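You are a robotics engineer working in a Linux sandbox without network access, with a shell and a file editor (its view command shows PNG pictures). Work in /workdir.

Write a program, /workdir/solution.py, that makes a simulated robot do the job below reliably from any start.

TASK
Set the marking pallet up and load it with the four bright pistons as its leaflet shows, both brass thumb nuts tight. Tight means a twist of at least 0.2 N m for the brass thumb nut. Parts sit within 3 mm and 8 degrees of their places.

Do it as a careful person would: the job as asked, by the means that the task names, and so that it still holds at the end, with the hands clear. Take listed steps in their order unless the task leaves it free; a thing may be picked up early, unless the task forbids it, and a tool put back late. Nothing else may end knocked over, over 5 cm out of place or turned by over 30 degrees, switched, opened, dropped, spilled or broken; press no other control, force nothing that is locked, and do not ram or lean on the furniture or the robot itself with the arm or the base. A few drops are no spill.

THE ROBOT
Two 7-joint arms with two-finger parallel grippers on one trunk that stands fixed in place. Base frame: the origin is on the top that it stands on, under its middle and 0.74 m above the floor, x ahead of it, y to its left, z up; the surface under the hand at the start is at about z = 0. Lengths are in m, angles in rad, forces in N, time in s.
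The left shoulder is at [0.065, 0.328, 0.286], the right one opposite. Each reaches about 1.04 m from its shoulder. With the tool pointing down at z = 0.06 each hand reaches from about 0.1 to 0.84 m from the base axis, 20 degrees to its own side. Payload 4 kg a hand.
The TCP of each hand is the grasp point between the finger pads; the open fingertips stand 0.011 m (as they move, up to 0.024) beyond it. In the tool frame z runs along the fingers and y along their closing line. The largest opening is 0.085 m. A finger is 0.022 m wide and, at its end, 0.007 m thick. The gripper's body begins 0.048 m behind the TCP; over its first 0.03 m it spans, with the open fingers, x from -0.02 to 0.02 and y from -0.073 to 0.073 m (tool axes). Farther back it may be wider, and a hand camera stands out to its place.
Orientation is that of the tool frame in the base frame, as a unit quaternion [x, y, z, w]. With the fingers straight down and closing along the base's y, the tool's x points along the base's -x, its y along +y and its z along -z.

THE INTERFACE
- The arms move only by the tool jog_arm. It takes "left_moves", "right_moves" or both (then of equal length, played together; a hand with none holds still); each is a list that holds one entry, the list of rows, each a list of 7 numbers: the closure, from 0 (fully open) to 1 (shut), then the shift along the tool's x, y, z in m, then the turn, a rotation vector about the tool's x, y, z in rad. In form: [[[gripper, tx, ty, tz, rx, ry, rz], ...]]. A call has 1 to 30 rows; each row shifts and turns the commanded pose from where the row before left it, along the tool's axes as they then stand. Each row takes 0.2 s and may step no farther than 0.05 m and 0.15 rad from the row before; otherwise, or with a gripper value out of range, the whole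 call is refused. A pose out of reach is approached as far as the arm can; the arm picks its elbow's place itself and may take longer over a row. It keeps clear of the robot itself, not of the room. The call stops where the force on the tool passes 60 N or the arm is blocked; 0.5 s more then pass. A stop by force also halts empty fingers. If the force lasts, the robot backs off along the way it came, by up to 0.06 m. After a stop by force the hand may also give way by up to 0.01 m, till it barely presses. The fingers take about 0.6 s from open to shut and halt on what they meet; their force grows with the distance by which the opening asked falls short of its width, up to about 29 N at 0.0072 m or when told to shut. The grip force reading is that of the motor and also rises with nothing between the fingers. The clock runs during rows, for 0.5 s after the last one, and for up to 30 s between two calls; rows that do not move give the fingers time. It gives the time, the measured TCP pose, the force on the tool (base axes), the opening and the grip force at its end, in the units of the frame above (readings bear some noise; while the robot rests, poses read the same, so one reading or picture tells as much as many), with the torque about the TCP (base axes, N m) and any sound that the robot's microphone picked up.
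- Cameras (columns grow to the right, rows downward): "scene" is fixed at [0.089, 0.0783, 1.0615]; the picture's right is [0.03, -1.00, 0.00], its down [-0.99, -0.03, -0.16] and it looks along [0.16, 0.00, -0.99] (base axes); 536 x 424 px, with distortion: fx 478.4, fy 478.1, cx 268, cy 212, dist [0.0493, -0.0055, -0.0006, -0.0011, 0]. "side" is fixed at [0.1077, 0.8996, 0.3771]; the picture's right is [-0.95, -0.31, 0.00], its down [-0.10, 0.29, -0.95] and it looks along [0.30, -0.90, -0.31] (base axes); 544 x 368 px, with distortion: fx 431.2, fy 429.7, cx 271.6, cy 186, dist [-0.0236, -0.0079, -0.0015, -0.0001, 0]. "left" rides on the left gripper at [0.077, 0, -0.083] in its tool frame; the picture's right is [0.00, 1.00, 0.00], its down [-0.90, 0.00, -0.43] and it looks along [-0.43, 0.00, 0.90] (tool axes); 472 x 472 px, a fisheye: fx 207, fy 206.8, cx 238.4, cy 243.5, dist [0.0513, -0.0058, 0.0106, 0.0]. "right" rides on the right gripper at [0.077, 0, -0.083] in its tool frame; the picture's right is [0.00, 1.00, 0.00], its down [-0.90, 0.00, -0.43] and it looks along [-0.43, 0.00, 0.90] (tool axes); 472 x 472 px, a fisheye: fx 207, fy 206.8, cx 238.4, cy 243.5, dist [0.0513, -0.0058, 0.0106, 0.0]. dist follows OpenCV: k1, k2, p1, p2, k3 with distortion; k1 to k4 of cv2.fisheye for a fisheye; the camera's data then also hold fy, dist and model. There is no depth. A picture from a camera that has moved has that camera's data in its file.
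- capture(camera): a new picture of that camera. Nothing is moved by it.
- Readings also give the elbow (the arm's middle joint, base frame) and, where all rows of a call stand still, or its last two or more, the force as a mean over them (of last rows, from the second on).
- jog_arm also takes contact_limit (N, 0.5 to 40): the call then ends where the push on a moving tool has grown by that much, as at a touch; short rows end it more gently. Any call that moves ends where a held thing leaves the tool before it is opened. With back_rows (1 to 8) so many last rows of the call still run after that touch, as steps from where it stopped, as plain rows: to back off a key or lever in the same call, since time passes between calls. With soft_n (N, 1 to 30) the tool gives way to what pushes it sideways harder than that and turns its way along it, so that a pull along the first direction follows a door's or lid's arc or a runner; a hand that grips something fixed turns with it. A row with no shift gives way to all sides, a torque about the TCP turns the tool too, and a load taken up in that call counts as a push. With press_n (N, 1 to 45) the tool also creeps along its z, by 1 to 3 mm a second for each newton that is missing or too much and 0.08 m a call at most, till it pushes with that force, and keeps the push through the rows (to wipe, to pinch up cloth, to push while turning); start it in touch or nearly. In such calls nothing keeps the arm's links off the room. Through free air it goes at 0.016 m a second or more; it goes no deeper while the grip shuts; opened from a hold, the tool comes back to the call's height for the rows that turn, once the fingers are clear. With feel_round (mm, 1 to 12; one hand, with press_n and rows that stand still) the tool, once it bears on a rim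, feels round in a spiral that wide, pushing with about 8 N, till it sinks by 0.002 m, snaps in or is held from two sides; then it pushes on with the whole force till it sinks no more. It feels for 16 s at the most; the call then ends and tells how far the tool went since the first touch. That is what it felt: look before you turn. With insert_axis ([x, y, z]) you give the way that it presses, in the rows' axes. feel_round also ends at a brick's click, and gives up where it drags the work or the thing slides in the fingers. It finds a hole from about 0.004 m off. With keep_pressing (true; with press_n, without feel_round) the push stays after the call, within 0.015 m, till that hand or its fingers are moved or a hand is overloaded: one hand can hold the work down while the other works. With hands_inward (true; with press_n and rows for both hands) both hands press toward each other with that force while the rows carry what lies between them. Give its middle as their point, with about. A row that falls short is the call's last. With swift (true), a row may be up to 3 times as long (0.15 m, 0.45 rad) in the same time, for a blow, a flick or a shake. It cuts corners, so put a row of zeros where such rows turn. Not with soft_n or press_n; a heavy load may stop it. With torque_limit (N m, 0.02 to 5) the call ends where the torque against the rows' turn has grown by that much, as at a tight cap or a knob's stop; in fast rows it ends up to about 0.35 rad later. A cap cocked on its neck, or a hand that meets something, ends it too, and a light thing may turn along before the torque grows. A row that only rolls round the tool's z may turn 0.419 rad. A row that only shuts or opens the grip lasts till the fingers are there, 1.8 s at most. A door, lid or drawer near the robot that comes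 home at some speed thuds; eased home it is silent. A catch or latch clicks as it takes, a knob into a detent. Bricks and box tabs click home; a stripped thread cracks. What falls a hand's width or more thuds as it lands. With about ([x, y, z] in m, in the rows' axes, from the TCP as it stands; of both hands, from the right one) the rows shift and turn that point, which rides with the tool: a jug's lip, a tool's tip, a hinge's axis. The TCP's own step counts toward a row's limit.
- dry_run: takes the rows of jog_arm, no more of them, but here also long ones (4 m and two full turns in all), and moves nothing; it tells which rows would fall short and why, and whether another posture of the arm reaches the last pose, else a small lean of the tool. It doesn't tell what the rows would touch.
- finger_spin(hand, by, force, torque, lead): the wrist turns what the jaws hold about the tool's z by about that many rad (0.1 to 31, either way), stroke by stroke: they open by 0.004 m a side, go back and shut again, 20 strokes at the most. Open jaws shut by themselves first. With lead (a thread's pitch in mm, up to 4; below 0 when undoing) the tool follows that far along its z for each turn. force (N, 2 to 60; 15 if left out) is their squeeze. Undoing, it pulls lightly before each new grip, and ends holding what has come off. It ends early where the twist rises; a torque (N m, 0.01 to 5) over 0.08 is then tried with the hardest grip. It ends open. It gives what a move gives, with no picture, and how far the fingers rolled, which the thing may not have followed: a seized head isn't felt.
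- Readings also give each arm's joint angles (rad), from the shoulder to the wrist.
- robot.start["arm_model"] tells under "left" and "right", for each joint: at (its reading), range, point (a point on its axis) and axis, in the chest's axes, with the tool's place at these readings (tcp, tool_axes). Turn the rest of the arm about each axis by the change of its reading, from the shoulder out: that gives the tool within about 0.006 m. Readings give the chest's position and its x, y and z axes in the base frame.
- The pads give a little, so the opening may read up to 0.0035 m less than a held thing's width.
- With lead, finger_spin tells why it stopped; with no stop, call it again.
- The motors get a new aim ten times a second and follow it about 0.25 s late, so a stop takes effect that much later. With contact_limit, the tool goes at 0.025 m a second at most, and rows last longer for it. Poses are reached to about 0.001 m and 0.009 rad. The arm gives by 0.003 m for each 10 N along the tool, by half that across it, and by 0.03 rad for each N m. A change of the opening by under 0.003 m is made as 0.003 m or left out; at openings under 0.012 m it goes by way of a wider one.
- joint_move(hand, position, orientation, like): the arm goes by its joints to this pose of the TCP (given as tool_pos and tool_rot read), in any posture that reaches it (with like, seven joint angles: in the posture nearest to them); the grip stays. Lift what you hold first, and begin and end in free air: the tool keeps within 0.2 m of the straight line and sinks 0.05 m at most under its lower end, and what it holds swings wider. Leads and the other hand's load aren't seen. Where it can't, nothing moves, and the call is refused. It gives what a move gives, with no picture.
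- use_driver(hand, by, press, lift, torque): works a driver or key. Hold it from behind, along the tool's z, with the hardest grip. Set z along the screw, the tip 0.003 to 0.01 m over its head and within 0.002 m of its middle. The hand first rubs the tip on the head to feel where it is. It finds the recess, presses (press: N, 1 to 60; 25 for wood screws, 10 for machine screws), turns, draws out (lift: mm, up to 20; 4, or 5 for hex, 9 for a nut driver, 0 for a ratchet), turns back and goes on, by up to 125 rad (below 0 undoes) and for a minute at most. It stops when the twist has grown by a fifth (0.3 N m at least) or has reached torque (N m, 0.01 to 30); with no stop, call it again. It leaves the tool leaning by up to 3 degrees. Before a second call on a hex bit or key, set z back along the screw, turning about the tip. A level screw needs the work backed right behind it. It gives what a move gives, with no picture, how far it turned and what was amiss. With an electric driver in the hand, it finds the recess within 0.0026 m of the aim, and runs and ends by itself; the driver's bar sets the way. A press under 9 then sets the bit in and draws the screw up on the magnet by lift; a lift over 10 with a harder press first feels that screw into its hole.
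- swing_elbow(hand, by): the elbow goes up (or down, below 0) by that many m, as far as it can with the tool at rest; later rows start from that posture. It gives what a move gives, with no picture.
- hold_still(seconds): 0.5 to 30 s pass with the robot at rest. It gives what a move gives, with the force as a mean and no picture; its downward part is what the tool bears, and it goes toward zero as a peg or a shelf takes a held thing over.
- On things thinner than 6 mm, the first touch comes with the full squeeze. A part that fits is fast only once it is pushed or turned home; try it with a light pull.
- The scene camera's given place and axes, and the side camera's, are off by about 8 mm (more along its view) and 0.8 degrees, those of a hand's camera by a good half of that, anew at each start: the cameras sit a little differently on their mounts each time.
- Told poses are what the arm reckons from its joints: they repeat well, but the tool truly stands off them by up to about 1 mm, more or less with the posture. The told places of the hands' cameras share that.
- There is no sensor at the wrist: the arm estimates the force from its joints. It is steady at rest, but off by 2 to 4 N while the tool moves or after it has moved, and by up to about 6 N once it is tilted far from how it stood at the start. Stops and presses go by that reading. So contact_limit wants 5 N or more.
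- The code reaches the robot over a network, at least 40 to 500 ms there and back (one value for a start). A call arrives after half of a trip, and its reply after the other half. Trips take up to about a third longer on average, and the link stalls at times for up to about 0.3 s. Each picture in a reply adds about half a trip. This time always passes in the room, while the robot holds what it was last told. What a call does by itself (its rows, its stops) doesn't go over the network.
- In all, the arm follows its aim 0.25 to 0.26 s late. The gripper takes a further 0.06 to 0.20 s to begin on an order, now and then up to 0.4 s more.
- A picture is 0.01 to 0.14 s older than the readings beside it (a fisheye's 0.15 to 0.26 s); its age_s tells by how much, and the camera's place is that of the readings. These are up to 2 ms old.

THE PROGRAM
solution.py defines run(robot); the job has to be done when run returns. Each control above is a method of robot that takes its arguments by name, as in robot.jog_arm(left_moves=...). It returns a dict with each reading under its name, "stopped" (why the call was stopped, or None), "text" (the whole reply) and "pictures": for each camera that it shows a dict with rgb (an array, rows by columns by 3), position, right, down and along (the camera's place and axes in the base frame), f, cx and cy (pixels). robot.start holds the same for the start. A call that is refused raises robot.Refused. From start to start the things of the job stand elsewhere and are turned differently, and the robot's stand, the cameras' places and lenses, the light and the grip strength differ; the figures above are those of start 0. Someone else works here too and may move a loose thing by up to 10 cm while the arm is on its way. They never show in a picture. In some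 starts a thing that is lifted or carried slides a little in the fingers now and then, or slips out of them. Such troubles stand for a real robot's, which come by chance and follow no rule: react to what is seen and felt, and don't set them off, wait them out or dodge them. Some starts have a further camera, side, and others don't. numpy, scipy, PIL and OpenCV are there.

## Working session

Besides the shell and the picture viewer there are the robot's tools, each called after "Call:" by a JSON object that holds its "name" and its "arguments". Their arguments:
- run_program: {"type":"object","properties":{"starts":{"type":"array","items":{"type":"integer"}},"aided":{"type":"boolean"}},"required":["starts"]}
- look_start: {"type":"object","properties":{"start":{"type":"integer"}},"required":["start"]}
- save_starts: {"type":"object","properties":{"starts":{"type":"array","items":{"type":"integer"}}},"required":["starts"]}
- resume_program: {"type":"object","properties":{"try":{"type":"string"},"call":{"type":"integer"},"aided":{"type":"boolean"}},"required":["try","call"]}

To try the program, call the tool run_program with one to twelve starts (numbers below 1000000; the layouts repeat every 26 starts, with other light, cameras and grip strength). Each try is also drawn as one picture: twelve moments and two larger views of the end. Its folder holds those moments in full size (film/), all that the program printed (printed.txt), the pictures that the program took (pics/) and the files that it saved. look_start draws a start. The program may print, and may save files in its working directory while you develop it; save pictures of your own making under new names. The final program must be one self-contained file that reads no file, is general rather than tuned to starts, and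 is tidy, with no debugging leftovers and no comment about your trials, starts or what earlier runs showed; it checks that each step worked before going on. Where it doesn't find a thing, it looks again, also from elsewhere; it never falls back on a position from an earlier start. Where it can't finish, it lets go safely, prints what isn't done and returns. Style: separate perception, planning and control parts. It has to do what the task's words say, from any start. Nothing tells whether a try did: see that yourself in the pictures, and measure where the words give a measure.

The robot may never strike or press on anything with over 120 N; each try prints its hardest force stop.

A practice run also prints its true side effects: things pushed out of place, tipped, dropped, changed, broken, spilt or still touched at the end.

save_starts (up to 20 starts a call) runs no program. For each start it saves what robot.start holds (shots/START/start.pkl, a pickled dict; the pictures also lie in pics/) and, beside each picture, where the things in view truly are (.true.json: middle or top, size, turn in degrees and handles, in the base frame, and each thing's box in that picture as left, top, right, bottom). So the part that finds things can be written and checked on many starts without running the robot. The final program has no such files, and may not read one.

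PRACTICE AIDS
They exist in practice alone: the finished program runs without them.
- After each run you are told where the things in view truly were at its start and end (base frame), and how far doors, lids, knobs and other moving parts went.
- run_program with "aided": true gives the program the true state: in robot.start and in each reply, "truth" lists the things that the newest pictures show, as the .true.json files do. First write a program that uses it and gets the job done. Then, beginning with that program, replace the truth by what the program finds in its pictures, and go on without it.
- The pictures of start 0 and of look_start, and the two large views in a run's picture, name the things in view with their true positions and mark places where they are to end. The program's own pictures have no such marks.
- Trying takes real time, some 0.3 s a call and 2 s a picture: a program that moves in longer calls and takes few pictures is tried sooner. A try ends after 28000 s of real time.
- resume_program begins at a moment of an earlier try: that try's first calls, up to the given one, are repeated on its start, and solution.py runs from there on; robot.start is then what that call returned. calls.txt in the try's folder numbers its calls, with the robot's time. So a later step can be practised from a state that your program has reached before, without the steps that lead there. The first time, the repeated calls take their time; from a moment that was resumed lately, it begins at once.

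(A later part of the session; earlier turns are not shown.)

```bash
cd /workdir && cat src/55_detect.py src/56_ground.py src/58_scene.py
```

```text
# ======================================================================================
# Perception: the loose parts
# ======================================================================================

STEADY, LEANING = (6, 6, 0.6, 0.7, 0.7, 10), (6, 6, 6, 9, 9, 9)
LIKELY, SURE, CERTAIN = 0.5, 0.65, 0.8
STAMP, SLACK = 30, 7


@dataclass(eq=False)
class Part:
    """A part as last seen; since is the first picture that can show it lying like this."""

    kind: Kind
    frame: np.ndarray
    spread: tuple
    score: float = 0.0
    since: int = 0
    grain: float = 1.0
    goal: np.ndarray = None

    @property
    def middle(self):
        return apply(self.frame, self.kind.model.middle)

    @property
    def trusted(self):
        """A fallen part has so many ways to match that it counts only when seen from near."""
        fallen = tilt_of(self.frame) > 0.7
        return self.goal is not None or self.score > SURE and (self.grain < 1.2 * MM or not fallen)

    @property
    def solid(self):
        return self.kind.model.solid.moved(self.frame)


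def resting_turns(kind, tilts):
    """The ways in which a kind can lie at the given tilts, as far as its outline tells them apart."""
    yaws = np.radians(np.arange(0, 360, 15))
    rolls = [0.0] if kind.is_round else np.radians(np.arange(0, 360 / kind.symmetry, 45))
    turns = []
    for tilt in tilts:
        if tilt % 180:
            turns += [turn(Z, yaws) @ turn(X, math.radians(tilt)) @ turn(Z, roll) for roll in rolls]
        else:
            own = yaws[:1] if kind.is_round else yaws[:len(yaws) // kind.symmetry]
            turns.append(turn(Z, own) @ turn(X, math.radians(tilt)))
    return np.concatenate(turns)


def resting_poses(kind, tilts, view, ray, level):
    """Poses in which a kind rests on the given level with its coloured middle on a ray."""
    turns = resting_turns(kind, tilts)
    heights = level - (turns[:, 2] @ kind.model.hull.T).min(axis=1)
    in_hole = (turns[:, 2, 2] > 0.999) & (heights > level + MM) & (level > 0)
    turns = np.concatenate([turns, turns[in_hole]])
    heights = np.concatenate([heights, np.full(in_hole.sum(), level)])
    middles = turns @ kind.model.middle
    points = view.eye + ray * ((heights + middles[:, 2] - view.eye[2]) / ray[2])[:, None]
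    return pose(points - middles, turns)


def match_outlines(view, model, frames, blockers, lookalikes):
    """Slides the outline of each pose over the model's colour; gives scores and shifted poses."""
    middles = apply(frames, [model.middle])[:, 0]
    along, reach = unit(middles[0] - view.eye), np.median(norm(middles - view.eye))
    across = swing(-Z, along)[:, :2].T
    cell = model.blob_radius / (STAMP / 2 - 3.5)
    steps = (np.arange(STAMP + 2 * SLACK) - (STAMP - 1) / 2 - SLACK) * cell
    cells = view.eye + reach * along + steps[:, None, None] * across[1] + steps[:, None] * across[0]
    known = view.sees(cells) & (blockers.entry(view.eye, cells) > 1)
    known &= np.isinf(lookalikes.entry(view.eye, cells))
    member = view.sample(view.layer(model.colour), view.project(cells)) * known
    rays = apply(frames, model.blob.hull().reshape(-1, 3)) - view.eye
    corners = (rays @ across.T) * (reach / cell / (rays @ along))[..., None] + (STAMP - 1) / 2
    stamps = np.zeros((len(frames), 2, STAMP, STAMP), np.uint8)
    for (inside, band), pieces in zip(stamps, np.round(corners * 16).astype(np.int32).reshape(len(frames), -1, 32, 2)):
        for points in pieces:
            middle = points.mean(axis=0)
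            points = points - 7 * unit(points - middle)
            cv2.fillConvexPoly(inside, cv2.convexHull(points.astype(np.int32)), 1, cv2.LINE_8, 4)
        band[:] = cv2.dilate(inside, np.ones((5, 5), np.uint8)) - inside
    stamps = stamps.reshape(-1, STAMP * STAMP).astype(np.float32)
    windows = np.lib.stride_tricks.sliding_window_view(np.float32([member, known]), (STAMP, STAMP), (1, 2))
    coloured, seen = np.moveaxis((stamps @ windows.reshape(-1, STAMP * STAMP).T).reshape(len(stamps), 2, -1), 1, 0)
    share = coloured / np.maximum(seen, 0.75 * stamps.sum(axis=1)[:, None] + 1)
    scores = share[0::2] - share[1::2]
    rows, columns = np.divmod(scores.argmax(axis=1), 2 * SLACK + 1)
    rays = along * reach + cell * np.stack([columns - SLACK, rows - SLACK], axis=-1) @ across
    found = view.eye + rays * ((middles[:, 2] - view.eye[2]) / rays[:, 2])[:, None]
    return scores.max(axis=1), shifted(frames, found - middles)


def best_outlines(kind, scores, frames, count):
    """The best matching poses that differ from each other."""
    chosen = []
    for i in np.argsort(-scores)[:60]:
        if len(chosen) == count or scores[i] < max(0.35, scores.max() - 0.2):
            break
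        turns = [kind.mismatch(frames[i], other, kind.is_round)[1] for _, other in chosen]
        heights = [abs(frames[i, 2, 3] - other[2, 3]) for _, other in chosen]
        if all(angle > 0.35 or height > 8 * MM for angle, height in zip(turns, heights)):
            chosen.append((scores[i], frames[i]))
    return chosen


def bore_angle(kind, frame, sights):
    """The turn about a piston's axis that lays its pin bore on the darkest spot of its side."""
    mark = kind.model.marks[-1]
    centre = mark.points.mean(axis=0)
    rim = (mark.points - centre)[np.abs(mark.points - centre)[:, 2] < 4 * MM]
    inside, beside = centre + np.vstack([0.6 * rim, 0.25 * rim]), centre + rim * [1.45, 1, 1]
    angles = np.radians(np.arange(0, 360, 2.0))
    turned_frames = frame @ pose(matrix=turn(Z, angles))
    evidence = np.zeros(len(angles))
    for view, blockers in sights:
        points = [apply(turned_frames, p) for p in (inside, beside)]
        dark, light = (view.sample(view.layer("shade"), view.project(p)).mean(axis=1) for p in points)
        middles = points[0].mean(axis=1)
        facing = np.sum(unit(view.eye - middles) * turned_frames[:, :3, 1], axis=1)
        clear = (view.sees(points[1]) & (blockers.entry(view.eye, points[1]) > 1)).all(axis=1)
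        size = np.clip(facing * 5 * MM / view.pixel_size(middles) - 0.5, 0, 3)
        evidence += clear * size * (np.minimum(dark - light, 1.2) - 0.25)
    evidence = ndimage.gaussian_filter1d(evidence.reshape(2, -1).sum(axis=0), 1.5, mode="wrap")
    return wrap(angles[np.argmax(evidence)], np.pi), evidence.max()
class Ground:
    """Where the bench has been seen bare, and where something unknown stands on it."""

    PITCH, LEVELS = 0.01, np.array([0.004, 0.025, 0.05, 0.08])

    def __init__(self):
        x, y = np.arange(-0.04, 0.75, self.PITCH), np.arange(-0.6, 1.15, self.PITCH)
        self.cells = np.stack(np.meshgrid(x, y, self.LEVELS, indexing="ij"), axis=-1)
        self.spots = self.cells[:, :, 0] * [1, 1, 0]
        self.bare = np.zeros(self.cells.shape[:3], bool)
        self.filled = np.zeros(self.cells.shape[:3], int)
        self.searched = np.zeros(self.cells.shape[:2], bool)

    def note(self, view, known):
        """Wood frees all that lies before it; anything else that isn't known may fill it."""
        explained = view.covered_by(known.grown(4 * MM))
        wood = cv2.blur(view.layer("wood"), (3, 3))
        pixels = view.project(self.cells)
        usable = (view.sample(view.unblocked(), pixels) > 0.99) & (view.pixel_size(self.cells) < 2.6 * MM)
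        usable &= unit(view.eye - self.cells)[..., 2] > 0.35
        self.bare |= usable & (view.sample(wood, pixels) > 0.5)
        self.filled += usable & (view.sample(np.maximum(wood, explained), pixels) < 0.2)
        near = usable[..., 1] & (view.pixel_size(self.spots) < 1.9 * MM)
        near[near] = known.entry(view.eye, self.cells[..., 1, :][near]) > 0.9
        self.searched |= near

    def clutter(self, bench_end, known):
        """Upright blocks round the things that were seen but are none of the known ones."""
        solid = (self.filled > 0) & ~self.bare
        foot = solid[..., 0] & (self.spots[..., 1] < bench_end - 0.03) & (self.spots[..., 0] > 0.02)
        foot[foot] = known.distance(self.cells[..., 0, :][foot]) > 0.02
        foot = ndimage.binary_opening(foot, np.ones((2, 2)))
        heights = np.append(0, self.LEVELS + 0.02)[np.cumprod(solid, axis=-1).sum(axis=-1)] * foot
        blocks = []
        for i, j in np.unique(np.argwhere(foot) // 4, axis=0) * 4:
            tile = np.s_[i:i + 4, j:j + 4]
            points = self.spots[tile][foot[tile]]
            low, high = points.min(axis=0) - self.PITCH / 2, points.max(axis=0) + self.PITCH / 2
            high[2] = np.percentile(heights[tile][foot[tile]], 75)
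            blocks.append(piece((low + high) / 2, (high - low) / 2))
        return joined(blocks)

    def bare_spots(self):
        return self.spots[ndimage.binary_erosion(self.bare[..., 0], iterations=3)]

    def next_search(self, wanted, near):
        """The middle of the best patch that is wanted and not yet searched; it then counts as searched."""
        unseen = ndimage.gaussian_filter((wanted & ~self.searched).astype(float), 0.06 / self.PITCH)
        if unseen.max() < 0.05:
            return None
        worth = unseen * np.exp(-norm(self.spots - near) / 0.15) * (unseen >= 0.05)
        spot = self.spots[np.unravel_index(np.argmax(worth), worth.shape)]
        self.searched |= norm(self.spots - spot) < 0.08
        return spot
class Scene:
    """What is known of the bench, kept up to date from the hands' pictures."""

    def __init__(self):
        self.views, self.parts, self.leaflets = [], [], []
        self.pallet = self.kit = self.bench_end = None
        self.clutter, self.ground = Solid(), Ground()

    def read_layout(self, views):
        """Finds the things that stay where they are; what a picture doesn't show is kept."""
        if self.pallet is None:
            fits = [find_pallet(view) for view in views]
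            fit = max(fits, key=lambda f: f.support * min(1, f.counts[0] / 400))
            if fit.support < 0.6 or fit.counts[0] < 300:
                return
            self.pallet = flat_pose(*fit.frame[:2, 3], PALLET_TOP, yaw_of(fit.frame))
        kit = find_kit(views, self.pallet)
        self.kit = self.kit if kit is None else kit
        self.leaflets = find_leaflets(views) or self.leaflets
        beyond = (self.pallet if self.kit is None else self.kit)[1, 3] + 0.08
        self.bench_end = find_bench_end(views, beyond) or self.bench_end or beyond

    def furniture(self):
        solid = joined(LEAFLET.solid.moved(frame) for frame in self.leaflets)
        for model, frame in ((PALLET, self.pallet), (KIT, self.kit)):
            solid += Solid() if frame is None else model.solid.moved(frame)
        return solid

    def room(self):
        """The bench top, the wall behind the leaflets, and the space past the bench's end behind the arm."""
        wall = min([frame[0, 3] for frame in self.leaflets], default=0.55) / MM + 190
        return (block((-1500, 1500), (-2000, 2000), (-200, 0)) + block((wall, 1500), (-2000, 2000), (0, 2000))
                + block((-900, 50), (self.bench_end / MM, 2000), (0, 2000)) + self.stands())

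    def stands(self):
        return joined(LEAFLET_STAND.moved(frame) for frame in self.leaflets)

    def obstacles(self, but=None):
        return self.room() + self.furniture() + self.clutter + self.solids(but)

    def solids(self, but=None):
        return joined(part.solid for part in self.parts if part is not but)

    def sight(self, view, but=None):
        """A picture with all that may hide something in it."""
        return view, view.blockers + self.furniture().grown(-0.7 * MM) + self.solids(but).grown(-0.3 * MM)

    def level_under(self, view, ray):
        """The height of the board or bench top on which a thing along this ray would stand."""
        levels = [0.0]
        for model, frame in ((PALLET, self.pallet), (KIT, self.kit)):
            if frame is not None:
                point = view.eye + ray * (frame[2, 3] + 0.02 - view.eye[2]) / ray[2]
                edge = np.min(model.blob.half[0, :2] - np.abs(apply(inverse(frame), point)[:2]))
                levels = [frame[2, 3]] + levels * int(edge < 0.03) if edge > -0.015 else levels
        return levels

    def loose(self, kind):
        return [part for part in self.parts if part.kind is kind and part.goal is None]

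    def missing(self, kind):
        return sum(part.kind is kind and part.trusted for part in self.parts) < len(kind.goals)

    def open_goals(self, kind):
        return [goal for goal in kind.goals if all(part.goal is not goal for part in self.parts)]

    def witnesses(self, part, view):
        """The sharpest earlier pictures that show a place from other sides than this one does."""
        point, chosen = part.middle, [view]
        earlier = [v for v in self.views[part.since:] if v is not view and v.pixel_size(point) < 2.2 * MM]
        for other in sorted(earlier[-40:], key=lambda v: v.pixel_size(point)):
            if (all(unit(point - other.eye) @ unit(point - v.eye) < 0.97 for v in chosen)
                    and other.sees(point) and other.blockers.entry(other.eye, point) > 1):
                chosen.append(other)
        return chosen[1:3]

    def refine(self, part, view, known=None, reaches=(4, 3, 2, 1.5)):
        """A part fitted to a picture, and to earlier ones as far as they agree."""
        kind, model = part.kind, part.kind.model
        sights = [self.sight(v, known) for v in [view] + self.witnesses(part, view)]
        frame = part.frame
        fit = fit_edges(model, frame, sights[:1], part.spread, reaches)
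        if fit.supports[0] > 0.35 and len(sights) > 1:
            joint = fit_edges(model, fit.frame if part.spread is STEADY else frame, sights, part.spread, reaches)
            if joint.supports[0] > fit.supports[0] - 0.08:
                fit = joint
        if part.spread is STEADY:
            middle = apply(fit.frame, model.middle)
            fit.frame = turned(fit.frame, swing(fit.frame[:3, 2], frame[:3, 2]), middle)
            fit.frame[2, 3] = frame[2, 3]
        sights = [sight for sight, support in zip(sights, fit.supports) if support > 0.4] or sights[:1]
        if kind in (WIDE_PISTON, NARROW_PISTON):
            angle, _ = bore_angle(kind, fit.frame, sights)
            fit.frame = fit.frame @ flat_pose(0, 0, 0, angle)
        agreeing = sum(max(0, support - 0.4) for support in fit.supports[1:])
        score = fit.supports[0] + 0.15 * agreeing + 0.03 * (part.spread is STEADY)
        return Part(kind, fit.frame, part.spread, score, part.since, view.pixel_size(part.middle))

    def identify(self, view, ray, colour, known=None):
        """The part of this colour that best explains what is seen along a ray, if any does."""
        _, blockers = self.sight(view, known)
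        lookalikes = self.lookalikes(colour, known)
        kinds = [kind for kind in STEPS if kind.model.colour == colour
                 and sum(p.kind is kind and p.goal is not None for p in self.parts) < len(kind.goals)]
        best = None
        for fallen in (False, True):
            for kind in kinds:
                tilts = kind.falls if fallen else (0,) + kind.leans
                if not tilts:
                    continue
                frames = np.concatenate([resting_poses(kind, tilts, view, ray, level)
                                         for level in self.level_under(view, ray)])
                matches = match_outlines(view, kind.model, frames, blockers, lookalikes)
                for outline, frame in best_outlines(kind, *matches, 4):
                    spread = STEADY if abs(frame[2, 2]) > 0.999 else LEANING
                    part = self.refine(Part(kind, frame, spread, since=known.since if known else 0), view, known)
                    part.score = 0.75 * part.score + 0.25 * outline - 0.03 * fallen
                    best = part if best is None or part.score > best.score else best
            if best and best.score > CERTAIN:
                break
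        return best if best and best.score > LIKELY else None

    def lookalikes(self, colour, but=None):
        """Known things that show the same colour."""
        solid = joined(part.solid for part in self.parts if part is not but and part.kind.model.colour == colour)
        if colour in SEATS:
            solid += joined(rod(41, (0, 1), x, y) for x, y in SEATS[colour]).moved(self.pallet)
        return solid

    def unexplained(self, view, colour):
        """Rays through the middles of the patches of a colour that nothing known accounts for."""
        mask = (view.layer(colour) * view.unblocked() > 0.5).astype(np.uint8)
        rays = view.rays(np.stack([columns, rows], axis=-1))
        spots = view.eye + rays * (-view.eye[2] / np.minimum(rays[:, 2:], -0.3))
        keep = (rays[:, 2] < -0.3) & (spots[:, 1] < self.bench_end + 0.06) & (np.abs(spots[:, 0] - 0.3) < 0.5)
        hiding = self.lookalikes(colour) + self.stands()
        hiding += self.furniture() if colour == "grey" else Solid()
        hiding += PALLET.solid.moved(self.pallet)[1:] if colour == "dark" else Solid()
        keep[keep] = np.isinf(hiding.grown(2 * MM).entry(view.eye, spots[keep]))
        mask[rows[~keep], columns[~keep]] = 0
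        _, _, stats, centres = cv2.connectedComponentsWithStats(mask)
        radii = [kind.model.blob_radius for kind in STEPS if kind.model.colour == colour]
        found = []
        for area, ray in zip(stats[1:, cv2.CC_STAT_AREA], view.rays(centres[1:])):
            grain = view.pixel_size(view.eye + ray * (0.02 - view.eye[2]) / ray[2])
            if grain < 2.4 * MM and 0.4 * min(radii) < grain * math.sqrt(area) < 2.6 * max(radii):
                found.append(ray)
        return found

    def in_sight(self, view, part):
        _, blockers = self.sight(view, part)
        points = apply(part.frame, part.kind.model.blob.grown(-MM).hull().reshape(-1, 3))
        points = points[points[:, 2] >= np.median(points[:, 2]) - MM]
        return np.mean(view.sees(points) & (blockers.entry(view.eye, points) > 1)) > 0.75

    def update(self, view, focus=None):
        """Checks the loose parts in a new picture, the one in focus afresh, and looks for missing ones."""
        self.views.append(view)
        for part in [p for p in self.parts if p.goal is None]:
            grain = view.pixel_size(part.middle)
            if part is focus or (grain < max(MM, 0.8 * part.grain) and self.in_sight(view, part)):
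                self.recheck(part, view)
        for colour in dict.fromkeys(kind.model.colour for kind in STEPS if self.missing(kind)):
            for ray in self.unexplained(view, colour):
                part = self.identify(view, ray, colour)
                if part and self.solids().distance(part.middle) > 2 * MM:
                    self.parts.append(part)
        self.ground.note(view, self.furniture() + self.stands() + self.solids())
        self.clutter = self.ground.clutter(self.bench_end, self.furniture() + self.stands() + self.solids())

    def recheck(self, part, view):
        seen = self.refine(part, view, part)
        if seen.score < CERTAIN or seen.spread is LEANING:
            fresh = self.identify(view, unit(part.middle - view.eye), part.kind.model.colour, part)
            seen = fresh if fresh and fresh.score > seen.score else seen
        if seen.score > LIKELY:
            vars(part).update(vars(seen))
        else:
            self.parts.remove(part)

    def follow_pallet(self, view):
        """Fits the pallet in a new picture and takes its parts along; tells whether it was there."""
        sight = [(view, view.blockers + self.solids().grown(0.5 * MM))]
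        fit = fit_edges(PALLET, self.pallet, sight, (2, 2, 0.4, 0.1, 0.1, 0.5), (3, 2, 1.5))
        if fit.support > 0.6:
            self.set_pallet(fit.frame)
        return fit

    def set_pallet(self, frame):
        frame = flat_pose(*frame[:2, 3], PALLET_TOP, yaw_of(frame))
        for part in self.parts:
            if part.goal is not None:
                part.frame = frame @ inverse(self.pallet) @ part.frame
        self.pallet = frame

    def find_held(self, view, kind, tool, hold):
        """Where a held part sits in the tool's axes; it may have slid or swung between the pads."""
        sights, best = [(view, view.blockers)], None
        pivot = apply(hold, np.mean(kind.face[1:]) * MM * Z)
        for swung, slid in itertools.product((0, -8, 8, -18, 18, -30, 30), (0, 4, 9)):
            guess = tool @ turned(hold, turn(Y, math.radians(swung)), pivot)
            fit = fit_edges(kind.model, shifted(guess, -slid * MM * Z), sights, (0.8, 0.5, 1.5, 0.3, 1.5, 1.5),
                            (4, 3, 2, 1.5), tool[:3, :3])
            if best is None or fit.support > best.support + 0.04:
                best = fit
            if best.support > CERTAIN:
                break
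        return Fit(inverse(tool) @ best.frame, best.supports, best.counts)

    def find_seated(self, view, kind, frame):
        """A part near the pose in which it was let go."""
        fit = fit_edges(kind.model, frame, [self.sight(view)], (1.5, 1.5, 1.5, 1.5, 1.5, 4), (4, 3, 2, 1.5))
        return Part(kind, fit.frame, STEADY, fit.support, len(self.views), view.pixel_size(frame[:3, 3]))
```

```bash
cd /workdir && cat src/60_space.py src/65_planner.py
```

```text
# ======================================================================================
# Planning: free space, postures and routes
# ======================================================================================

SWIVELS = np.radians([0, -15, 15, -30, 30, -50, 50, -75, 75])
LEVERS = np.array([0.7, 0.7, 0.45, 0.55, 0.25, 0.33, 0.1])
LINK_RADII = np.array([0.066] * 4 + [0.06] * 5 + [0.05] * 2)
RAISED = np.array([0, 0.1, 0, 1.15, 0, 1.75, 0])
ROUTE_MARGIN, SIGHT = 0.014, 0.03


@functools.lru_cache(maxsize=None)
def hand_balls(opening, grain):
    """The hand as balls, from the fingertips back; a fine grain also marks the tips' corners."""
    hand = hand_solid(opening)
    corners = [(x * PAD_WIDTH / 2, y * (opening / 2 + out), fingertip(opening), 0)
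               for x in (-1, 1) for y in (-1, 1) for out in (0, 0.007)]
    body = np.vstack([hand.balls(grain), camera_mounts().balls(0.014), corners])
    return body[np.argsort(-body[:, 2])]


def travel(a, b):
    """About how far the arm's farthest points go between two postures."""
    return norm((a - b) * LEVERS)


class Space:
    """What one arm has to keep clear of, and the postures and routes that do."""

    def __init__(self, chain, solid):
        self.chain, self.solid = chain, solid

    def hand_room(self, tools, body):
        """The clearance of balls that ride on the tool, for each of its poses."""
        room = np.full(tools.shape[:-2], SIGHT)
        for chunk in np.array_split(body, -(-len(body) // 48)):
            points = apply(tools, chunk[:, :3])
            near = self.solid.around(points, chunk[:, 3].max() + SIGHT)
            room = np.minimum(room, (near.distance(points) - chunk[:, 3]).min(axis=-1))
        return room

    def arm_room(self, q, body):
        """The clearance of the links from the room, and of the hand from the upper arm."""
        shoulder, elbow, wrist, tool = (v[..., None, :] if v.shape[-1] == 3 else v for v in self.chain.joints(q))
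        back = apply(tool, [-0.17 * Z])
        points = np.concatenate([a + np.array(shares)[:, None] * (b - a) for a, b, shares in (
            (shoulder, elbow, (0.45, 0.63, 0.82, 1)), (elbow, wrist, (0.2, 0.4, 0.6, 0.8, 1)),
            (wrist, back, (0.5, 1)))], axis=-2)
        room = (self.solid.around(points, 0.1).distance(points) - LINK_RADII).min(axis=-1)
        hand, upper = apply(tool, body[:, :3]) - shoulder, elbow - shoulder
        share = np.clip(np.sum(hand * upper, axis=-1) / self.chain.upper ** 2, 0, 1)
        own = norm(hand - share[..., None] * upper) - body[:, 3] - LINK_RADII[0]
        return np.minimum(room, own.min(axis=-1))

    def room(self, q, body):
        return np.minimum(self.arm_room(q, body), self.hand_room(self.chain.tool(q), body))

    def postures(self, tools, *onward):
        """For each pose the easiest posture and its cost, and those at poses that follow from it."""
        body = hand_balls(0.04, 0.02)
        found = np.zeros((1 + len(onward), len(tools), 7))
        costs = np.full(len(tools), np.inf)
        reach = norm(tools[:, :3, 3] - self.chain.hand * tools[:, :3, 2] - self.chain.shoulder)
        possible = (reach > 0.235) & (reach < self.chain.upper + self.chain.fore - 0.004)
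        for swivel in SWIVELS:
            todo = np.nonzero(possible & (costs > swivel ** 2 + 0.25))[0]
            if not len(todo):
                break
            q, good = self.chain.solve(tools[todo], swivel)
            chain = [q]
            for goals in onward:
                there, miss = self.chain.refine(q, goals[todo], 4)
                good &= (miss < MM) & (np.abs(there - q).max(axis=-1) < 1.0)
                chain.append(there)
            chain = np.array(chain)
            slack = self.chain.slack(chain).min(axis=0)
            room = self.arm_room(chain, body).min(axis=0)
            cost = (swivel ** 2 + np.sum(ramp(slack, 0.25, 0.0) ** 2, axis=-1)
                    + ramp(chain[..., 3].min(axis=0), 0.6, 0.1) + ramp(room, SIGHT, 0.0))
            better = good & (slack.min(axis=-1) > 0.04) & (room > 0.004) & (cost < costs[todo])
            costs[todo[better]], found[:, todo[better]] = cost[better], chain[:, better]
        return costs, *found

    def route(self, start, goal, body):
        """Postures between which straight moves of the joints are free, or None."""
        ends = np.array([start, goal])
        end_room = self.room(ends, body)

        def is_free(q):
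            away = np.stack([travel(q, end) for end in ends], axis=-1)
            return self.room(q, body) > np.minimum(ROUTE_MARGIN, (end_room - 2 * MM + 0.05 * away).min(axis=-1))

        nodes, verdicts = ends, {}
        for vias in self.detours(ends):
            vias = vias[(self.chain.slack(vias).min(axis=-1) > 0.05) & is_free(vias)]
            nodes = np.vstack([nodes, vias[:40]])
            lengths = travel(nodes[:, None], nodes) + 0.05
            for edge, free in verdicts.items():
                lengths[edge] = lengths[edge[::-1]] = lengths[edge] if free else np.inf
            for _ in range(80):
                reached, previous = dijkstra(lengths, indices=1, return_predecessors=True)
                if np.isinf(reached[0]):
                    break
                path = [0]
                while path[-1] != 1:
                    path.append(int(previous[path[-1]]))
                for edge in zip(path, path[1:]):
                    if edge not in verdicts:
                        a, b = nodes[list(edge)]
                        steps = np.linspace(a, b, 3 + int(np.abs(a - b) @ LEVERS / 0.025))
                        verdicts[edge] = verdicts[edge[::-1]] = is_free(steps).all()
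                    if not verdicts[edge]:
                        lengths[edge] = lengths[edge[::-1]] = np.inf
                        break
                else:
                    return nodes[path[1:]]
        return None

    def detours(self, ends):
        """Ever wilder postures to pass through: the straight way lifted, then drawn in, then any."""
        line = np.linspace(*ends, 5)
        tools = self.chain.tool(line)
        yield np.vstack([self.chain.refine(line, shifted(tools, lift * Z))[0] for lift in (0.03, 0.07, 0.13, 0.22)])
        yield np.vstack([line + share * (RAISED - line) * [0, 1, 1, 1, 1, 1, 0] for share in (0.4, 0.7, 1)])
        chance = np.random.default_rng(0)
        for spread in (0.25, 0.5, 0.8, 1.1):
            yield ends[0] + chance.random((120, 1)) * (ends[1] - ends[0]) + chance.normal(0, spread, (120, 7))
# ======================================================================================
# Planning: grasps and viewpoints
# ======================================================================================

YAWS = np.radians(np.arange(0, 360, 15))
PITCHES = (0, 8, 15, 22, 30, 40, 50, 60, 72, 90)
CARRY_HEIGHT, HOVER = 0.12, 0.07
PLAY, LEAST_ROOM = 0.009, 0.0012


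@functools.lru_cache(maxsize=None)
def grasps_of(kind):
    """Poses of the tool in a part's axes that close along its y, with their costs, the best first."""
    half, low, high = np.array(kind.face) * MM
    across = np.linspace(-1, 1, 9) * min(half, 0.45 * PAD_WIDTH)
    face, below = (np.stack(np.broadcast_arrays(across[:, None], 0, heights), axis=-1).reshape(-1, 3)
                   for heights in (np.linspace(low, high, 12), low - np.linspace(0.6, 8, 6) * MM))
    tip, found = fingertip(kind.width), []
    for pitch in sorted({sign * pitch for pitch in PITCHES for sign in (-1, 1)}):
        matrix = turn(Y, math.radians(pitch)) @ TOOL_DOWN
        options = []
        for aside, depth in itertools.product((0, -3.5, 3.5, -7, 7), np.arange(0, 14, 0.5)):
            grasp = pose((low + high) / 2 * Z - matrix @ [aside * MM, 0, tip - depth * MM], matrix)
            on_face, too_low = ((np.abs(p[:, 0]) < PAD_WIDTH / 2) & (p[:, 2] < tip)
                                for p in (apply(inverse(grasp), points) for points in (face, below)))
            if on_face.mean() > 0.42 and not too_low.any():
                cost = (pitch / 25) ** 2 + 2.5 * (1 - on_face.mean()) + 0.012 * aside ** 2 - 0.002 * depth
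                options.append((cost, aside, depth, grasp))
        chosen = []
        for option in sorted(options, key=lambda o: o[0]):
            if all(option[1] != other[1] or abs(option[2] - other[2]) > 1.9 for other in chosen):
                chosen.append(option)
        own = Space(None, kind.model.solid)
        found += [(cost, grasp) for cost, _, _, grasp in chosen
                  if own.hand_room(grasp, hand_balls(kind.width + PLAY, 0)) > LEAST_ROOM]
    return sorted(found, key=lambda option: option[0])


def approaches(part):
    """Turns of a grasp about the part's axis, skews that the fingers take out as they shut, and costs."""
    kind, frame = part.kind, part.frame
    yaws, rolls = YAWS if kind.is_round else YAWS[::12], [0.0]
    if kind.is_round and tilt_of(frame) > 0.2:
        yaws = yaws + math.atan2(frame[2, 1], frame[2, 0])
    elif not kind.symmetry:
        yaws = yaws - yaw_of(frame)
    elif kind.leans and kind.falls and apply(frame, kind.model.hull)[:, 2].min() < 5 * MM:
        rolls = np.radians([0, -7, 7, -14, 14])
    yaws, rolls = (v.ravel() for v in np.meshgrid(yaws, rolls))
    pivot = pose(np.mean(kind.face[1:]) * MM * Z)
    bore_hidden = np.abs(np.cos(yaws)) * (kind.is_round and kind.symmetry > 0)
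    return (pose(matrix=turn(Z, yaws)), pivot @ pose(matrix=turn(X, rolls)) @ inverse(pivot),
            1.5 * bore_hidden + 50 * rolls ** 2)


def squared(kind, hold):
    """How a part sits in the tool's axes once the pads have turned and centred it."""
    across = hold[1, :3] * ([1, 1, 0] if kind.is_round else Y)
    centre = apply(hold, np.mean(kind.face[1:]) * MM * Z)
    return shifted(turned(hold, swing(hold[:3, :3] @ unit(across), Y), centre), -centre[1] * Y)


def least_lift(kind):
    return max(kind.entry + 0.008, 0.03)


def carry_lift(kind, frame):
    """How far a part in this pose has to rise to be carried."""
    return max(CARRY_HEIGHT - apply(frame, kind.model.hull)[:, 2].min(), 0.04)


@dataclass
class Target:
    """The poses in which a part may be put: at one of its places, or on the bench to be gripped anew."""

    frames: np.ndarray
    goal: np.ndarray = None


def place_target(kind, pallet, goal):
    yaws = np.arange(kind.symmetry) * 2 * np.pi / kind.symmetry if kind.symmetry else YAWS
    return Target(pallet @ goal @ pose(matrix=turn(Z, yaws)), goal)


def bench_target(kind, spot, matrix):
    height = -(kind.model.hull @ matrix[2]).min()
    turns = turn(Z, YAWS) @ matrix
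    return Target(pose(spot + height * Z - turns @ kind.model.middle * [1, 1, 0], turns))


@dataclass
class Station:
    """A pose of the tool at a part, the posture from which it gets there, and the part in the tool's axes."""

    tool: np.ndarray
    entry: np.ndarray
    cost: float
    target: Target
    hold: np.ndarray


class Planner:
    """Chooses how one arm takes, puts and views things."""

    def __init__(self, chain, solid, posture):
        self.space, self.posture = Space(chain, solid), posture

    def stations(self, kind, tools, entries, *onward):
        """Costs of working at these poses, and the postures at their entries."""
        costs, postures = np.full(len(tools), np.inf), np.zeros((len(tools), 7))
        body = hand_balls(kind.width + PLAY, 0)
        todo = np.nonzero(apply(tools, body[body[:, 3] > 0.01, :3])[..., 2].min(axis=-1) > 0.01)[0]
        room = self.space.hand_room(tools[todo], body) if len(todo) else np.zeros(0)
        todo, room = todo[room > LEAST_ROOM], room[room > LEAST_ROOM]
        if len(todo):
            cost, _, postures[todo], *_ = self.space.postures(*(poses[todo] for poses in (tools, entries, *onward)))
            free = np.min([self.space.hand_room(poses[todo], hand_balls(kind.width + PLAY, 0.012))
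                           for poses in (entries, *onward)], axis=0)
            costs[todo] = np.where(free > 0, cost + ramp(room, 0.008, 0) + ramp(free, SIGHT, 0), np.inf)
        return costs, postures

    def picks(self, kind, tools):
        return self.stations(kind, tools, tools @ pose(-HOVER * Z), shifted(tools, least_lift(kind) * Z))

    def drops(self, kind, frame, tools):
        return self.stations(kind, tools, shifted(tools, carry_lift(kind, frame) * Z))

    def placing(self, kind, hold, targets):
        """The best way to put a part, held in this pose of the tool's axes, at one of some targets."""
        best = None
        for target in targets:
            tools = target.frames @ inverse(hold)
            costs, postures = self.drops(kind, target.frames[0], tools)
            costs += 0.5 * travel(postures, self.posture)
            i = np.argmin(costs)
            if costs[i] < (best.cost if best else np.inf):
                best = Station(tools[i], postures[i], costs[i], target, hold)
        return best

    def picking(self, part, targets, shunned=(), limit=np.inf):
        """The best way to take a part so that it can then be put at one of some targets."""
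        kind, best = part.kind, None
        spins, skews, extra = approaches(part)
        for grasp_cost, grasp in grasps_of(kind):
            if grasp_cost + 0.3 > limit:
                break
            tools = part.frame @ skews @ spins @ grasp
            costs, postures = self.picks(kind, tools)
            costs += grasp_cost + extra + 0.3 * travel(postures, self.posture) + 3 * tools[:, 2, 1] ** 2
            for tool in shunned:
                costs += [3.0 * (gap(tool, other)[0] < 0.02 and gap(tool, other)[1] < 0.4) for other in tools]
            for target in targets:
                usable = [i for i in np.argsort(costs)[:48 // len(target.frames)] if costs[i] < limit]
                if not usable:
                    break
                ends = target.frames @ spins[usable, None] @ grasp
                end_costs, end_postures = self.drops(kind, target.frames[0], ends.reshape(-1, 4, 4))
                totals = (costs[usable, None] + end_costs.reshape(ends.shape[:2])
                          + 0.3 * travel(postures[usable, None], end_postures.reshape(*ends.shape[:2], 7)))
                i = usable[np.argmin(totals.min(axis=1))]
                if totals.min() < limit:
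                    limit = totals.min()
                    best = Station(tools[i], postures[i], limit, target, inverse(spins[i] @ grasp))
        return best

    def widest_opening(self, kind, tool):
        """How far the fingers can be opened round a part without meeting its neighbours."""
        for play in (0.026, 0.02, 0.014):
            if self.space.hand_room(tool, hand_balls(kind.width + play, 0)) > 0.004:
                return kind.width + play
        return kind.width + PLAY

    def vantage(self, point, distance, yaw=None, pitch=0.0, bearing=(0.0, 0.0)):
        """A posture that shows a point, near a wished yaw and pitch of the tool and at a bearing in its x and y."""
        yaws, pitches, scales = (v.ravel() for v in np.meshgrid(
            YAWS, np.radians([0, -15, 15, -30, 30, -45, 45]), [1, 1.3]))
        matrices = turn(Z, yaws) @ turn(Y, pitches) @ TOOL_DOWN
        eyes = point - matrices @ unit([*np.tan(bearing), 1]) * (distance * scales)[:, None]
        tools = pose(eyes - matrices @ HAND_CAMERA, matrices)
        wishes = 6 * (pitches - pitch) ** 2 + 3 * (scales - 1) + (0 if yaw is None else 2 * wrap(yaws - yaw) ** 2)
        wishes += 20 * np.maximum(0, self.space.chain.shoulder[0] + 0.08 - tools[:, 0, 3])
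        wishes[self.space.hand_room(tools, hand_balls(FULL_OPENING, 0.014)) < ROUTE_MARGIN] = np.inf
        order = [i for i in np.argsort(wishes) if np.isfinite(wishes[i])
                 and self.space.solid.entry(eyes[i], point) > 1 - 0.07 / distance]
        for chunk in np.array_split(order, len(order) // 48 + 1):
            if len(chunk):
                costs, postures = self.space.postures(tools[chunk])
                costs += wishes[chunk] + 0.8 * travel(postures, self.posture)
                if np.isfinite(costs.min()):
                    return postures[np.argmin(costs)]
        return None


def rest_posture(chain, solid):
    """A posture that holds an arm high and out to its own side."""
    bearings = math.copysign(1, chain.shoulder[1]) * np.radians([50, 35, 65, 20, 0])
    postures = (RAISED + [(bearing, lean, 0, 0, 0, 0, 0) for lean in (0, 0.2) for bearing in bearings]) * chain.sense
    room = Space(chain, solid).room(postures, hand_balls(FULL_OPENING, 0.014))
    return postures[np.argmax(np.minimum(room, 0.025))]


def spare_spots(scene, part, chains):
    """Free places on the bench, within easy reach, where a part can be stood to be gripped anew."""
    cells = scene.ground.bare_spots()
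    things = scene.obstacles(part)[1:]
    room = np.minimum(things.distance(cells + 0.01 * Z), things.distance(cells + 0.1 * Z) - 0.03)
    reach = np.min([np.abs(norm((cells - chain.shoulder)[:, :2]) - 0.45) for chain in chains], axis=0)
    girth = norm(part.kind.model.hull[:, :2]).max()
    costs = 40 * np.maximum(0, girth + 0.045 - room) + 30 * reach ** 2 + norm(cells - scene.pallet[:3, 3])
    costs[room < girth + 0.008] = np.inf
    spots = []
    while len(spots) < 4 and np.isfinite(costs.min(initial=np.inf)):
        cell = cells[np.argmin(costs)]
        spots.append(cell)
        costs[norm(cells - cell) < 0.1] = np.inf
    return spots
```

```bash
cd /workdir && cat src/70_arm.py src/80_job.py
```

```text
# ======================================================================================
# Control: the arms
# ======================================================================================

LEG = 1.1


class Trouble(Exception):
    """A step did not go as planned; it may go better when tried again."""


class Arm:
    """One arm's readings and moves, and what it holds."""

    def __init__(self, rig, side, start):
        self.rig, self.side = rig, side
        self.chain = Chain(start["arm_model"][side], start["chest position"])
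        self.read(start)
        self.aim, self.closure = self.tool, 0.0
        self.mount = self.rest = self.kind = self.hold = None

    def read(self, reply):
        turn_now = Rotation.from_quat(reply[self.side + "_tool_rot"]).as_matrix()
        self.tool = pose(reply[self.side + "_tool_pos"], turn_now)
        self.posture = np.array(reply[self.side + "_joint angles"], float)
        self.force = np.array(reply[self.side + "_ft_force"], float)
        self.torque = np.array(reply[self.side + "_torque"], float)
        self.opening = float(reply[self.side + "_opening"])

    def solid(self, posture=None):
        if posture is None:
            return arm_solid(self.chain, self.posture) + (hand_solid(self.opening) + camera_mounts()).moved(self.tool)
        hand = hand_solid(FULL_OPENING) + camera_mounts()
        return arm_solid(self.chain, posture) + hand.moved(self.chain.tool(posture))

    def load(self):
        return self.kind.model.solid.moved(self.hold) if self.kind else Solid()

    def balls(self):
        return np.vstack([hand_balls(round(self.opening, 3), 0.012), self.load().balls(0.008)])

    def has_lost_load(self):
        return self.kind is not None and self.opening < min(self.kind.width - 0.004, 0.6 * self.kind.width + 0.01)

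    def play(self, rows, **options):
        """Plays rows of shifts and turns; gives why they were stopped, if they were."""
        for first in range(0, len(rows), 30):
            moves = [[[self.closure, *map(float, row)] for row in rows[first:first + 30]]]
            reply = self.rig.call("jog_arm", **{self.side + "_moves": moves}, **options)
            if reply["stopped"] or "commanded pose" in reply["text"] or "press_n" in options:
                self.aim = self.tool
                return reply["stopped"] or "the pose was not reached"
        return None

    def jog(self, goal, step=0.03, spin=0.12, pause=0, **options):
        """Goes straight to a pose; gives why it was stopped, if it was."""
        distance, angle = gap(self.aim, goal)
        way = between(self.aim, goal, np.linspace(0, 1, 2 + int(max(distance / step, angle / spin))))
        rows = [(*move[:3, 3], *rotvec(move[:3, :3])) for move in inverse(way[:-1]) @ way[1:]]
        self.aim = goal
        return self.play(rows + [np.zeros(6)] * pause, **options)

    def rise(self, height, **options):
        return self.jog(shifted(self.aim, height * Z), **options)

    def set_opening(self, opening):
        self.closure = float(np.clip(1 - opening / FULL_OPENING, 0, 1))
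        self.play([np.zeros(6)])

    def follow(self, route):
        """Goes by the joints from posture to posture; tells whether it got there."""
        for posture in route:
            legs = 1 + int(np.abs(posture - self.posture)[:6].max() / LEG)
            for leg in np.linspace(self.posture, posture, legs + 1)[1:]:
                tool = self.chain.tool(leg)
                try:
                    reply = self.rig.call(
                        "joint_move", hand=self.side, position=tool[:3, 3].tolist(), like=leg.tolist(),
                        orientation=Rotation.from_matrix(tool[:3, :3]).as_quat().tolist())
                except self.rig.robot.Refused:
                    return False
                self.aim = self.tool if reply["stopped"] else tool
                if reply["stopped"] or travel(self.posture, leg) > 0.12:
                    return False
        return True

    def feel_for_hole(self, force, radius):
        """Presses the held part straight down and feels round till it sinks."""
        self.play([np.zeros(6)] * 2, press_n=force, feel_round=radius / MM, insert_axis=(-self.tool[2, :3]).tolist())


class Rig:
    """The robot: passes calls on, keeps the arms' readings and takes pictures."""

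    def __init__(self, robot):
        self.robot = robot
        self.arms = [Arm(self, side, robot.start) for side in ("left", "right")]
        self.stand = stand_solid([arm.chain for arm in self.arms])

    def call(self, name, **arguments):
        reply = getattr(self.robot, name)(**arguments)
        for arm in self.arms:
            arm.read(reply)
        return reply

    def other(self, arm):
        return next(other for other in self.arms if other is not arm)

    def view(self, picture):
        body = self.stand + joined(arm.solid() for arm in self.arms)
        return View(picture, body[body.distances(np.array(picture["position"], float)) > 0.012])

    def capture(self, camera):
        return self.view(self.robot.capture(camera=camera)["pictures"][camera])

    def look(self, arm):
        view = self.capture(arm.side)
        if arm.mount is not None:
            view.frame, view.trust = view.told @ arm.mount, 1
        return view
# ======================================================================================
# Control: the job
# ======================================================================================

CALIBRATION_VIEWS = ((0.36, 0, 0, (0, 0)), (0.25, -70, 0, (0, 22)), (0.19, -150, 0, (-12, 0)),
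                     (0.25, 0, -15, (10, 0)), (0.25, 70, 0, (0, -22)))


class Job:
    """Works through the leaflet's steps, and checks each one."""

    def __init__(self, robot):
        self.rig, self.scene = Rig(robot), Scene()
        self.first_views = [self.rig.view(picture) for picture in robot.start["pictures"].values()]
        self.arm, self.shunned, self.last_seen = None, [], None

    # ---- moving and looking ----

    def planner(self, arm, but=None):
        other = self.rig.other(arm)
        solid = self.scene.obstacles(but) + self.rig.stand + other.solid(other.rest)
        return Planner(arm.chain, solid, arm.posture)

    def reach(self, arm, posture):
        """Takes an arm to a posture by a free route; tells whether it got there."""
        for _ in range(3):
            solid = self.scene.obstacles() + self.rig.stand + self.rig.other(arm).solid()
            route = Space(arm.chain, solid).route(arm.posture, posture, arm.balls())
            if route is None:
                break
            arrived = arm.follow(route)
            self.check_load(arm)
            if arrived:
                return True
        return False

    def go(self, arm, posture):
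        if not self.reach(arm, posture):
            raise Trouble("found no way for the arm")

    def check_load(self, arm):
        if arm.has_lost_load():
            name, arm.kind, self.last_seen = arm.kind.name, None, arm.tool[:3, 3]
            raise Trouble(f"the {name} slipped out of the fingers")

    def park(self, arm):
        if travel(arm.posture, arm.rest) > 0.1:
            self.go(arm, arm.rest)

    def employ(self, arm):
        """Clears the way for one arm, and measures its camera if that is still to do."""
        self.park(self.rig.other(arm))
        self.arm = arm
        if arm.mount is None:
            self.calibrate(arm)

    def view_from(self, arm, point, distance, **wishes):
        posture = self.planner(arm).vantage(point, distance, **wishes)
        if posture is None or not self.reach(arm, posture):
            return None
        arm.set_opening(FULL_OPENING)
        return self.rig.look(arm)

    def calibrate(self, arm):
        scene, views = self.scene, []
        outward = scene.pallet[:3, 3] - arm.chain.shoulder
        facing = math.atan2(outward[1], outward[0]) + np.pi
        for distance, yaw, pitch, bearing in CALIBRATION_VIEWS:
            views.append(self.view_from(arm, scene.pallet[:3, 3], distance, yaw=facing + math.radians(yaw + 180),
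                                        pitch=math.radians(pitch), bearing=np.radians(bearing)))
        views = [view for view in views if view]
        pallet = find_pallet(views[0]).frame
        pallet = flat_pose(*pallet[:2, 3], PALLET_TOP, yaw_of(pallet))
        mount, fit = calibrate([(view, view.blockers + scene.solids()) for view in views], pallet)
        if fit.support < 0.7:
            raise Trouble("the hand's camera could not be measured")
        arm.mount = mount
        scene.set_pallet(fit.frame)
        for view in views:
            view.trust = 1
        if not scene.views:
            scene.read_layout(self.first_views + views)
        for view in views:
            scene.update(view)

    def search(self, kinds):
        """Looks over the bench till none of these kinds is missing, or all of it has been seen."""
        scene, spots = self.scene, self.scene.ground.spots
        wanted = (scene.obstacles()[1:].distance(spots + 0.03 * Z) > 0) & (self.rig.stand.distance(spots) > 0.01)
        wanted &= (spots[..., 1] < scene.bench_end) & (spots[..., 1] > scene.bench_end - 0.9)
        near = scene.pallet[:3, 3] if self.last_seen is None else self.last_seen
        while any(scene.missing(kind) for kind in kinds):
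            spot = scene.ground.next_search(wanted, near)
            if spot is None:
                return
            view = self.view_from(self.arm, spot, 0.27)
            if view:
                scene.update(view)

    # ---- taking a part ----

    def place_targets(self, kind):
        return [place_target(kind, self.scene.pallet, goal) for goal in self.scene.open_goals(kind)]

    def bench_targets(self, part, matrix):
        spots = spare_spots(self.scene, part, [self.arm.chain])
        return [bench_target(part.kind, spot, matrix) for spot in spots]

    def choose(self, part):
        """The arm and the grasp for a part: to its place if it can be, else to a spot to grip it anew."""
        arms = sorted(self.rig.arms, key=lambda arm: arm is not self.arm)
        choices = [self.place_targets(part.kind), self.bench_targets(part, np.eye(3))]
        if tilt_of(part.frame) > 0.7:
            choices.append(self.bench_targets(part, part.frame[:3, :3]))
        for targets in choices:
            best, limit = None, np.inf
            for arm in arms:
                station = self.planner(arm, part).picking(part, targets, self.shunned, limit)
                if station:
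                    best, limit = (arm, station, targets), station.cost - 3
            if best:
                return best
        raise Trouble(f"found no way to grip the {part.kind.name}")

    def tool_for(self, part, view, station, planned):
        """The station's pose moved along with its part as now seen, or None if that is too far off."""
        kind = part.kind
        self.scene.update(view, part)
        if part not in self.scene.parts or part.kind is not kind:
            self.last_seen = planned[:3, 3]
            return None
        distance, angle = kind.mismatch(part.frame, planned)
        if distance > 0.007 or angle > 0.3:
            return None
        return kind.twin(part.frame, planned, kind.is_round) @ inverse(planned) @ station.tool

    def pick(self, part):
        """Takes a part; gives where it can be put, or None if it has to be looked for anew."""
        kind, planned = part.kind, part.frame
        arm, station, targets = self.choose(part)
        self.employ(arm)
        self.go(arm, station.entry)
        arm.set_opening(self.planner(arm, part).widest_opening(kind, station.tool))
        tool = self.tool_for(part, self.rig.look(arm), station, planned)
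        if tool is None:
            return None
        hover = tool @ pose(-HOVER * Z)
        arm.jog(hover)
        stopped = arm.jog(tool, step=0.005, pause=1, contact_limit=9)
        tool = None if stopped else self.tool_for(part, self.rig.look(arm), station, planned)
        if tool is None:
            arm.jog(hover)
            self.shunned += [station.tool] * bool(stopped)
            return None
        if gap(tool, arm.aim)[0] > MM or gap(tool, arm.aim)[1] > 0.03:
            arm.jog(tool, step=0.003)
        hold = squared(kind, inverse(arm.tool) @ part.frame)
        arm.set_opening(0)
        if abs(arm.opening - kind.width) > 0.004:
            arm.set_opening(kind.width + PLAY)
            arm.jog(hover)
            self.shunned.append(station.tool)
            return None
        self.scene.parts.remove(part)
        arm.kind, arm.hold = kind, hold
        lift = max(least_lift(kind), carry_lift(kind, part.frame))
        if not arm.chain.refine(arm.posture, shifted(arm.aim, (lift + 0.02) * Z), 8)[1] < MM:
            lift = least_lift(kind)
        arm.rise(lift, step=0.015)
        self.check_load(arm)
        return targets

    # ---- putting a part ----

    def measure_hold(self, arm):
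        """Looks at the held part and the pallet in one picture."""
        view = self.rig.look(arm)
        fit = self.scene.find_held(view, arm.kind, arm.tool, arm.hold)
        if fit.support > 0.4:
            arm.hold = fit.frame
        view.blockers += arm.load().moved(arm.tool).grown(MM)
        self.scene.follow_pallet(view)

    def seat_pose(self, arm, station):
        """The tool's pose that has the held part at its target."""
        frame = station.tool @ station.hold
        if station.target.goal is not None:
            frame = arm.kind.twin(self.scene.pallet @ station.target.goal, frame)
        return frame @ inverse(arm.hold)

    def put(self, targets):
        arm = self.arm
        kind = arm.kind
        station = self.planner(arm).placing(kind, arm.hold, targets)
        if station is None:
            raise Trouble(f"found no way to put the {kind.name} down")
        self.go(arm, station.entry)
        arm.play([np.zeros(6)])
        self.measure_hold(arm)
        goal = station.target.goal
        entry = 0.0 if goal is None else kind.entry
        seat = self.seat_pose(arm, station)
        arm.jog(shifted(seat, (arm.aim[2, 3] - seat[2, 3]) * Z))
        arm.jog(shifted(seat, (entry + 0.005) * Z), step=0.012, pause=1)
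        self.check_load(arm)
        self.measure_hold(arm)
        seat = self.seat_pose(arm, station)
        arm.jog(shifted(seat, (entry + 0.003) * Z))
        if kind is NUT and goal is not None:
            self.screw_on(arm, seat)
        else:
            self.lower(arm, seat, goal is not None)
        frame = arm.tool @ arm.hold
        arm.kind = None
        arm.set_opening(kind.width + PLAY)
        arm.rise(0.05, step=0.012, pause=1)
        view = self.rig.look(arm)
        part = self.scene.find_seated(view, kind, frame)
        self.scene.parts.append(part)
        self.scene.follow_pallet(view)
        if goal is not None:
            distance, angle = kind.mismatch(part.frame, self.scene.pallet @ goal)
            if part.score > LIKELY and distance < 0.002 and angle < 0.09:
                part.goal = goal
        arm.rise(max(0, station.entry is not None and arm.chain.tool(station.entry)[2, 3] - arm.aim[2, 3]))

    def lower(self, arm, seat, into_hole):
        """Lets the held part down till it is home, feeling for the way in where it catches."""
        for _ in range(4):
            arm.rise(seat[2, 3] - 0.002 - arm.aim[2, 3], step=0.002, contact_limit=arm.kind.push)
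            self.check_load(arm)
            if arm.tool[2, 3] - seat[2, 3] < 0.002 or not into_hole:
                return
            arm.feel_for_hole(10, 0.003)

    def screw_on(self, arm, seat):
        arm.rise(-0.008, step=0.001, contact_limit=6)
        for _ in range(5):
            reply = self.rig.call("finger_spin", hand=arm.side, by=25, force=15, torque=NUT_TORQUE, lead=THREAD_PITCH)
            arm.aim = arm.tool
            if "twist" in reply["text"] or reply["stopped"]:
                break

    # ---- the whole job ----

    def prepare(self):
        scene = self.scene
        scene.read_layout(self.first_views)
        for arm in self.rig.arms:
            arm.rest = rest_posture(arm.chain, scene.obstacles() + self.rig.stand)
        self.employ(self.rig.arms[0])
        self.last_seen = scene.kit[:3, 3]
        for along in (0.1, -0.06):
            view = self.view_from(self.arm, scene.kit[:3, 3] + along * X, 0.26)
            if view:
                scene.update(view)
        self.search(STEPS)

    def advance(self, kind):
        """Brings one more part of a kind to its place, or nearer to it."""
        if not self.scene.loose(kind):
            self.scene.ground.searched[:] = False
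            self.search([kind])
        parts = self.scene.loose(kind)
        if not parts:
            raise Trouble(f"found no {kind.name}")
        targets = self.pick(max(parts, key=lambda part: part.score))
        if targets:
            self.put(targets)

    def work(self):
        for kind in STEPS:
            for _ in range(3 + 2 * len(kind.goals)):
                if not self.scene.open_goals(kind):
                    break
                try:
                    self.advance(kind)
                except Trouble as trouble:
                    print(trouble)
                    if self.arm.kind:
                        return
            if self.scene.open_goals(kind):
                print("not done:", kind.name)
                return
        self.park(self.arm)


def run(robot):
    job = Job(robot)
    job.prepare()
    job.work()
```

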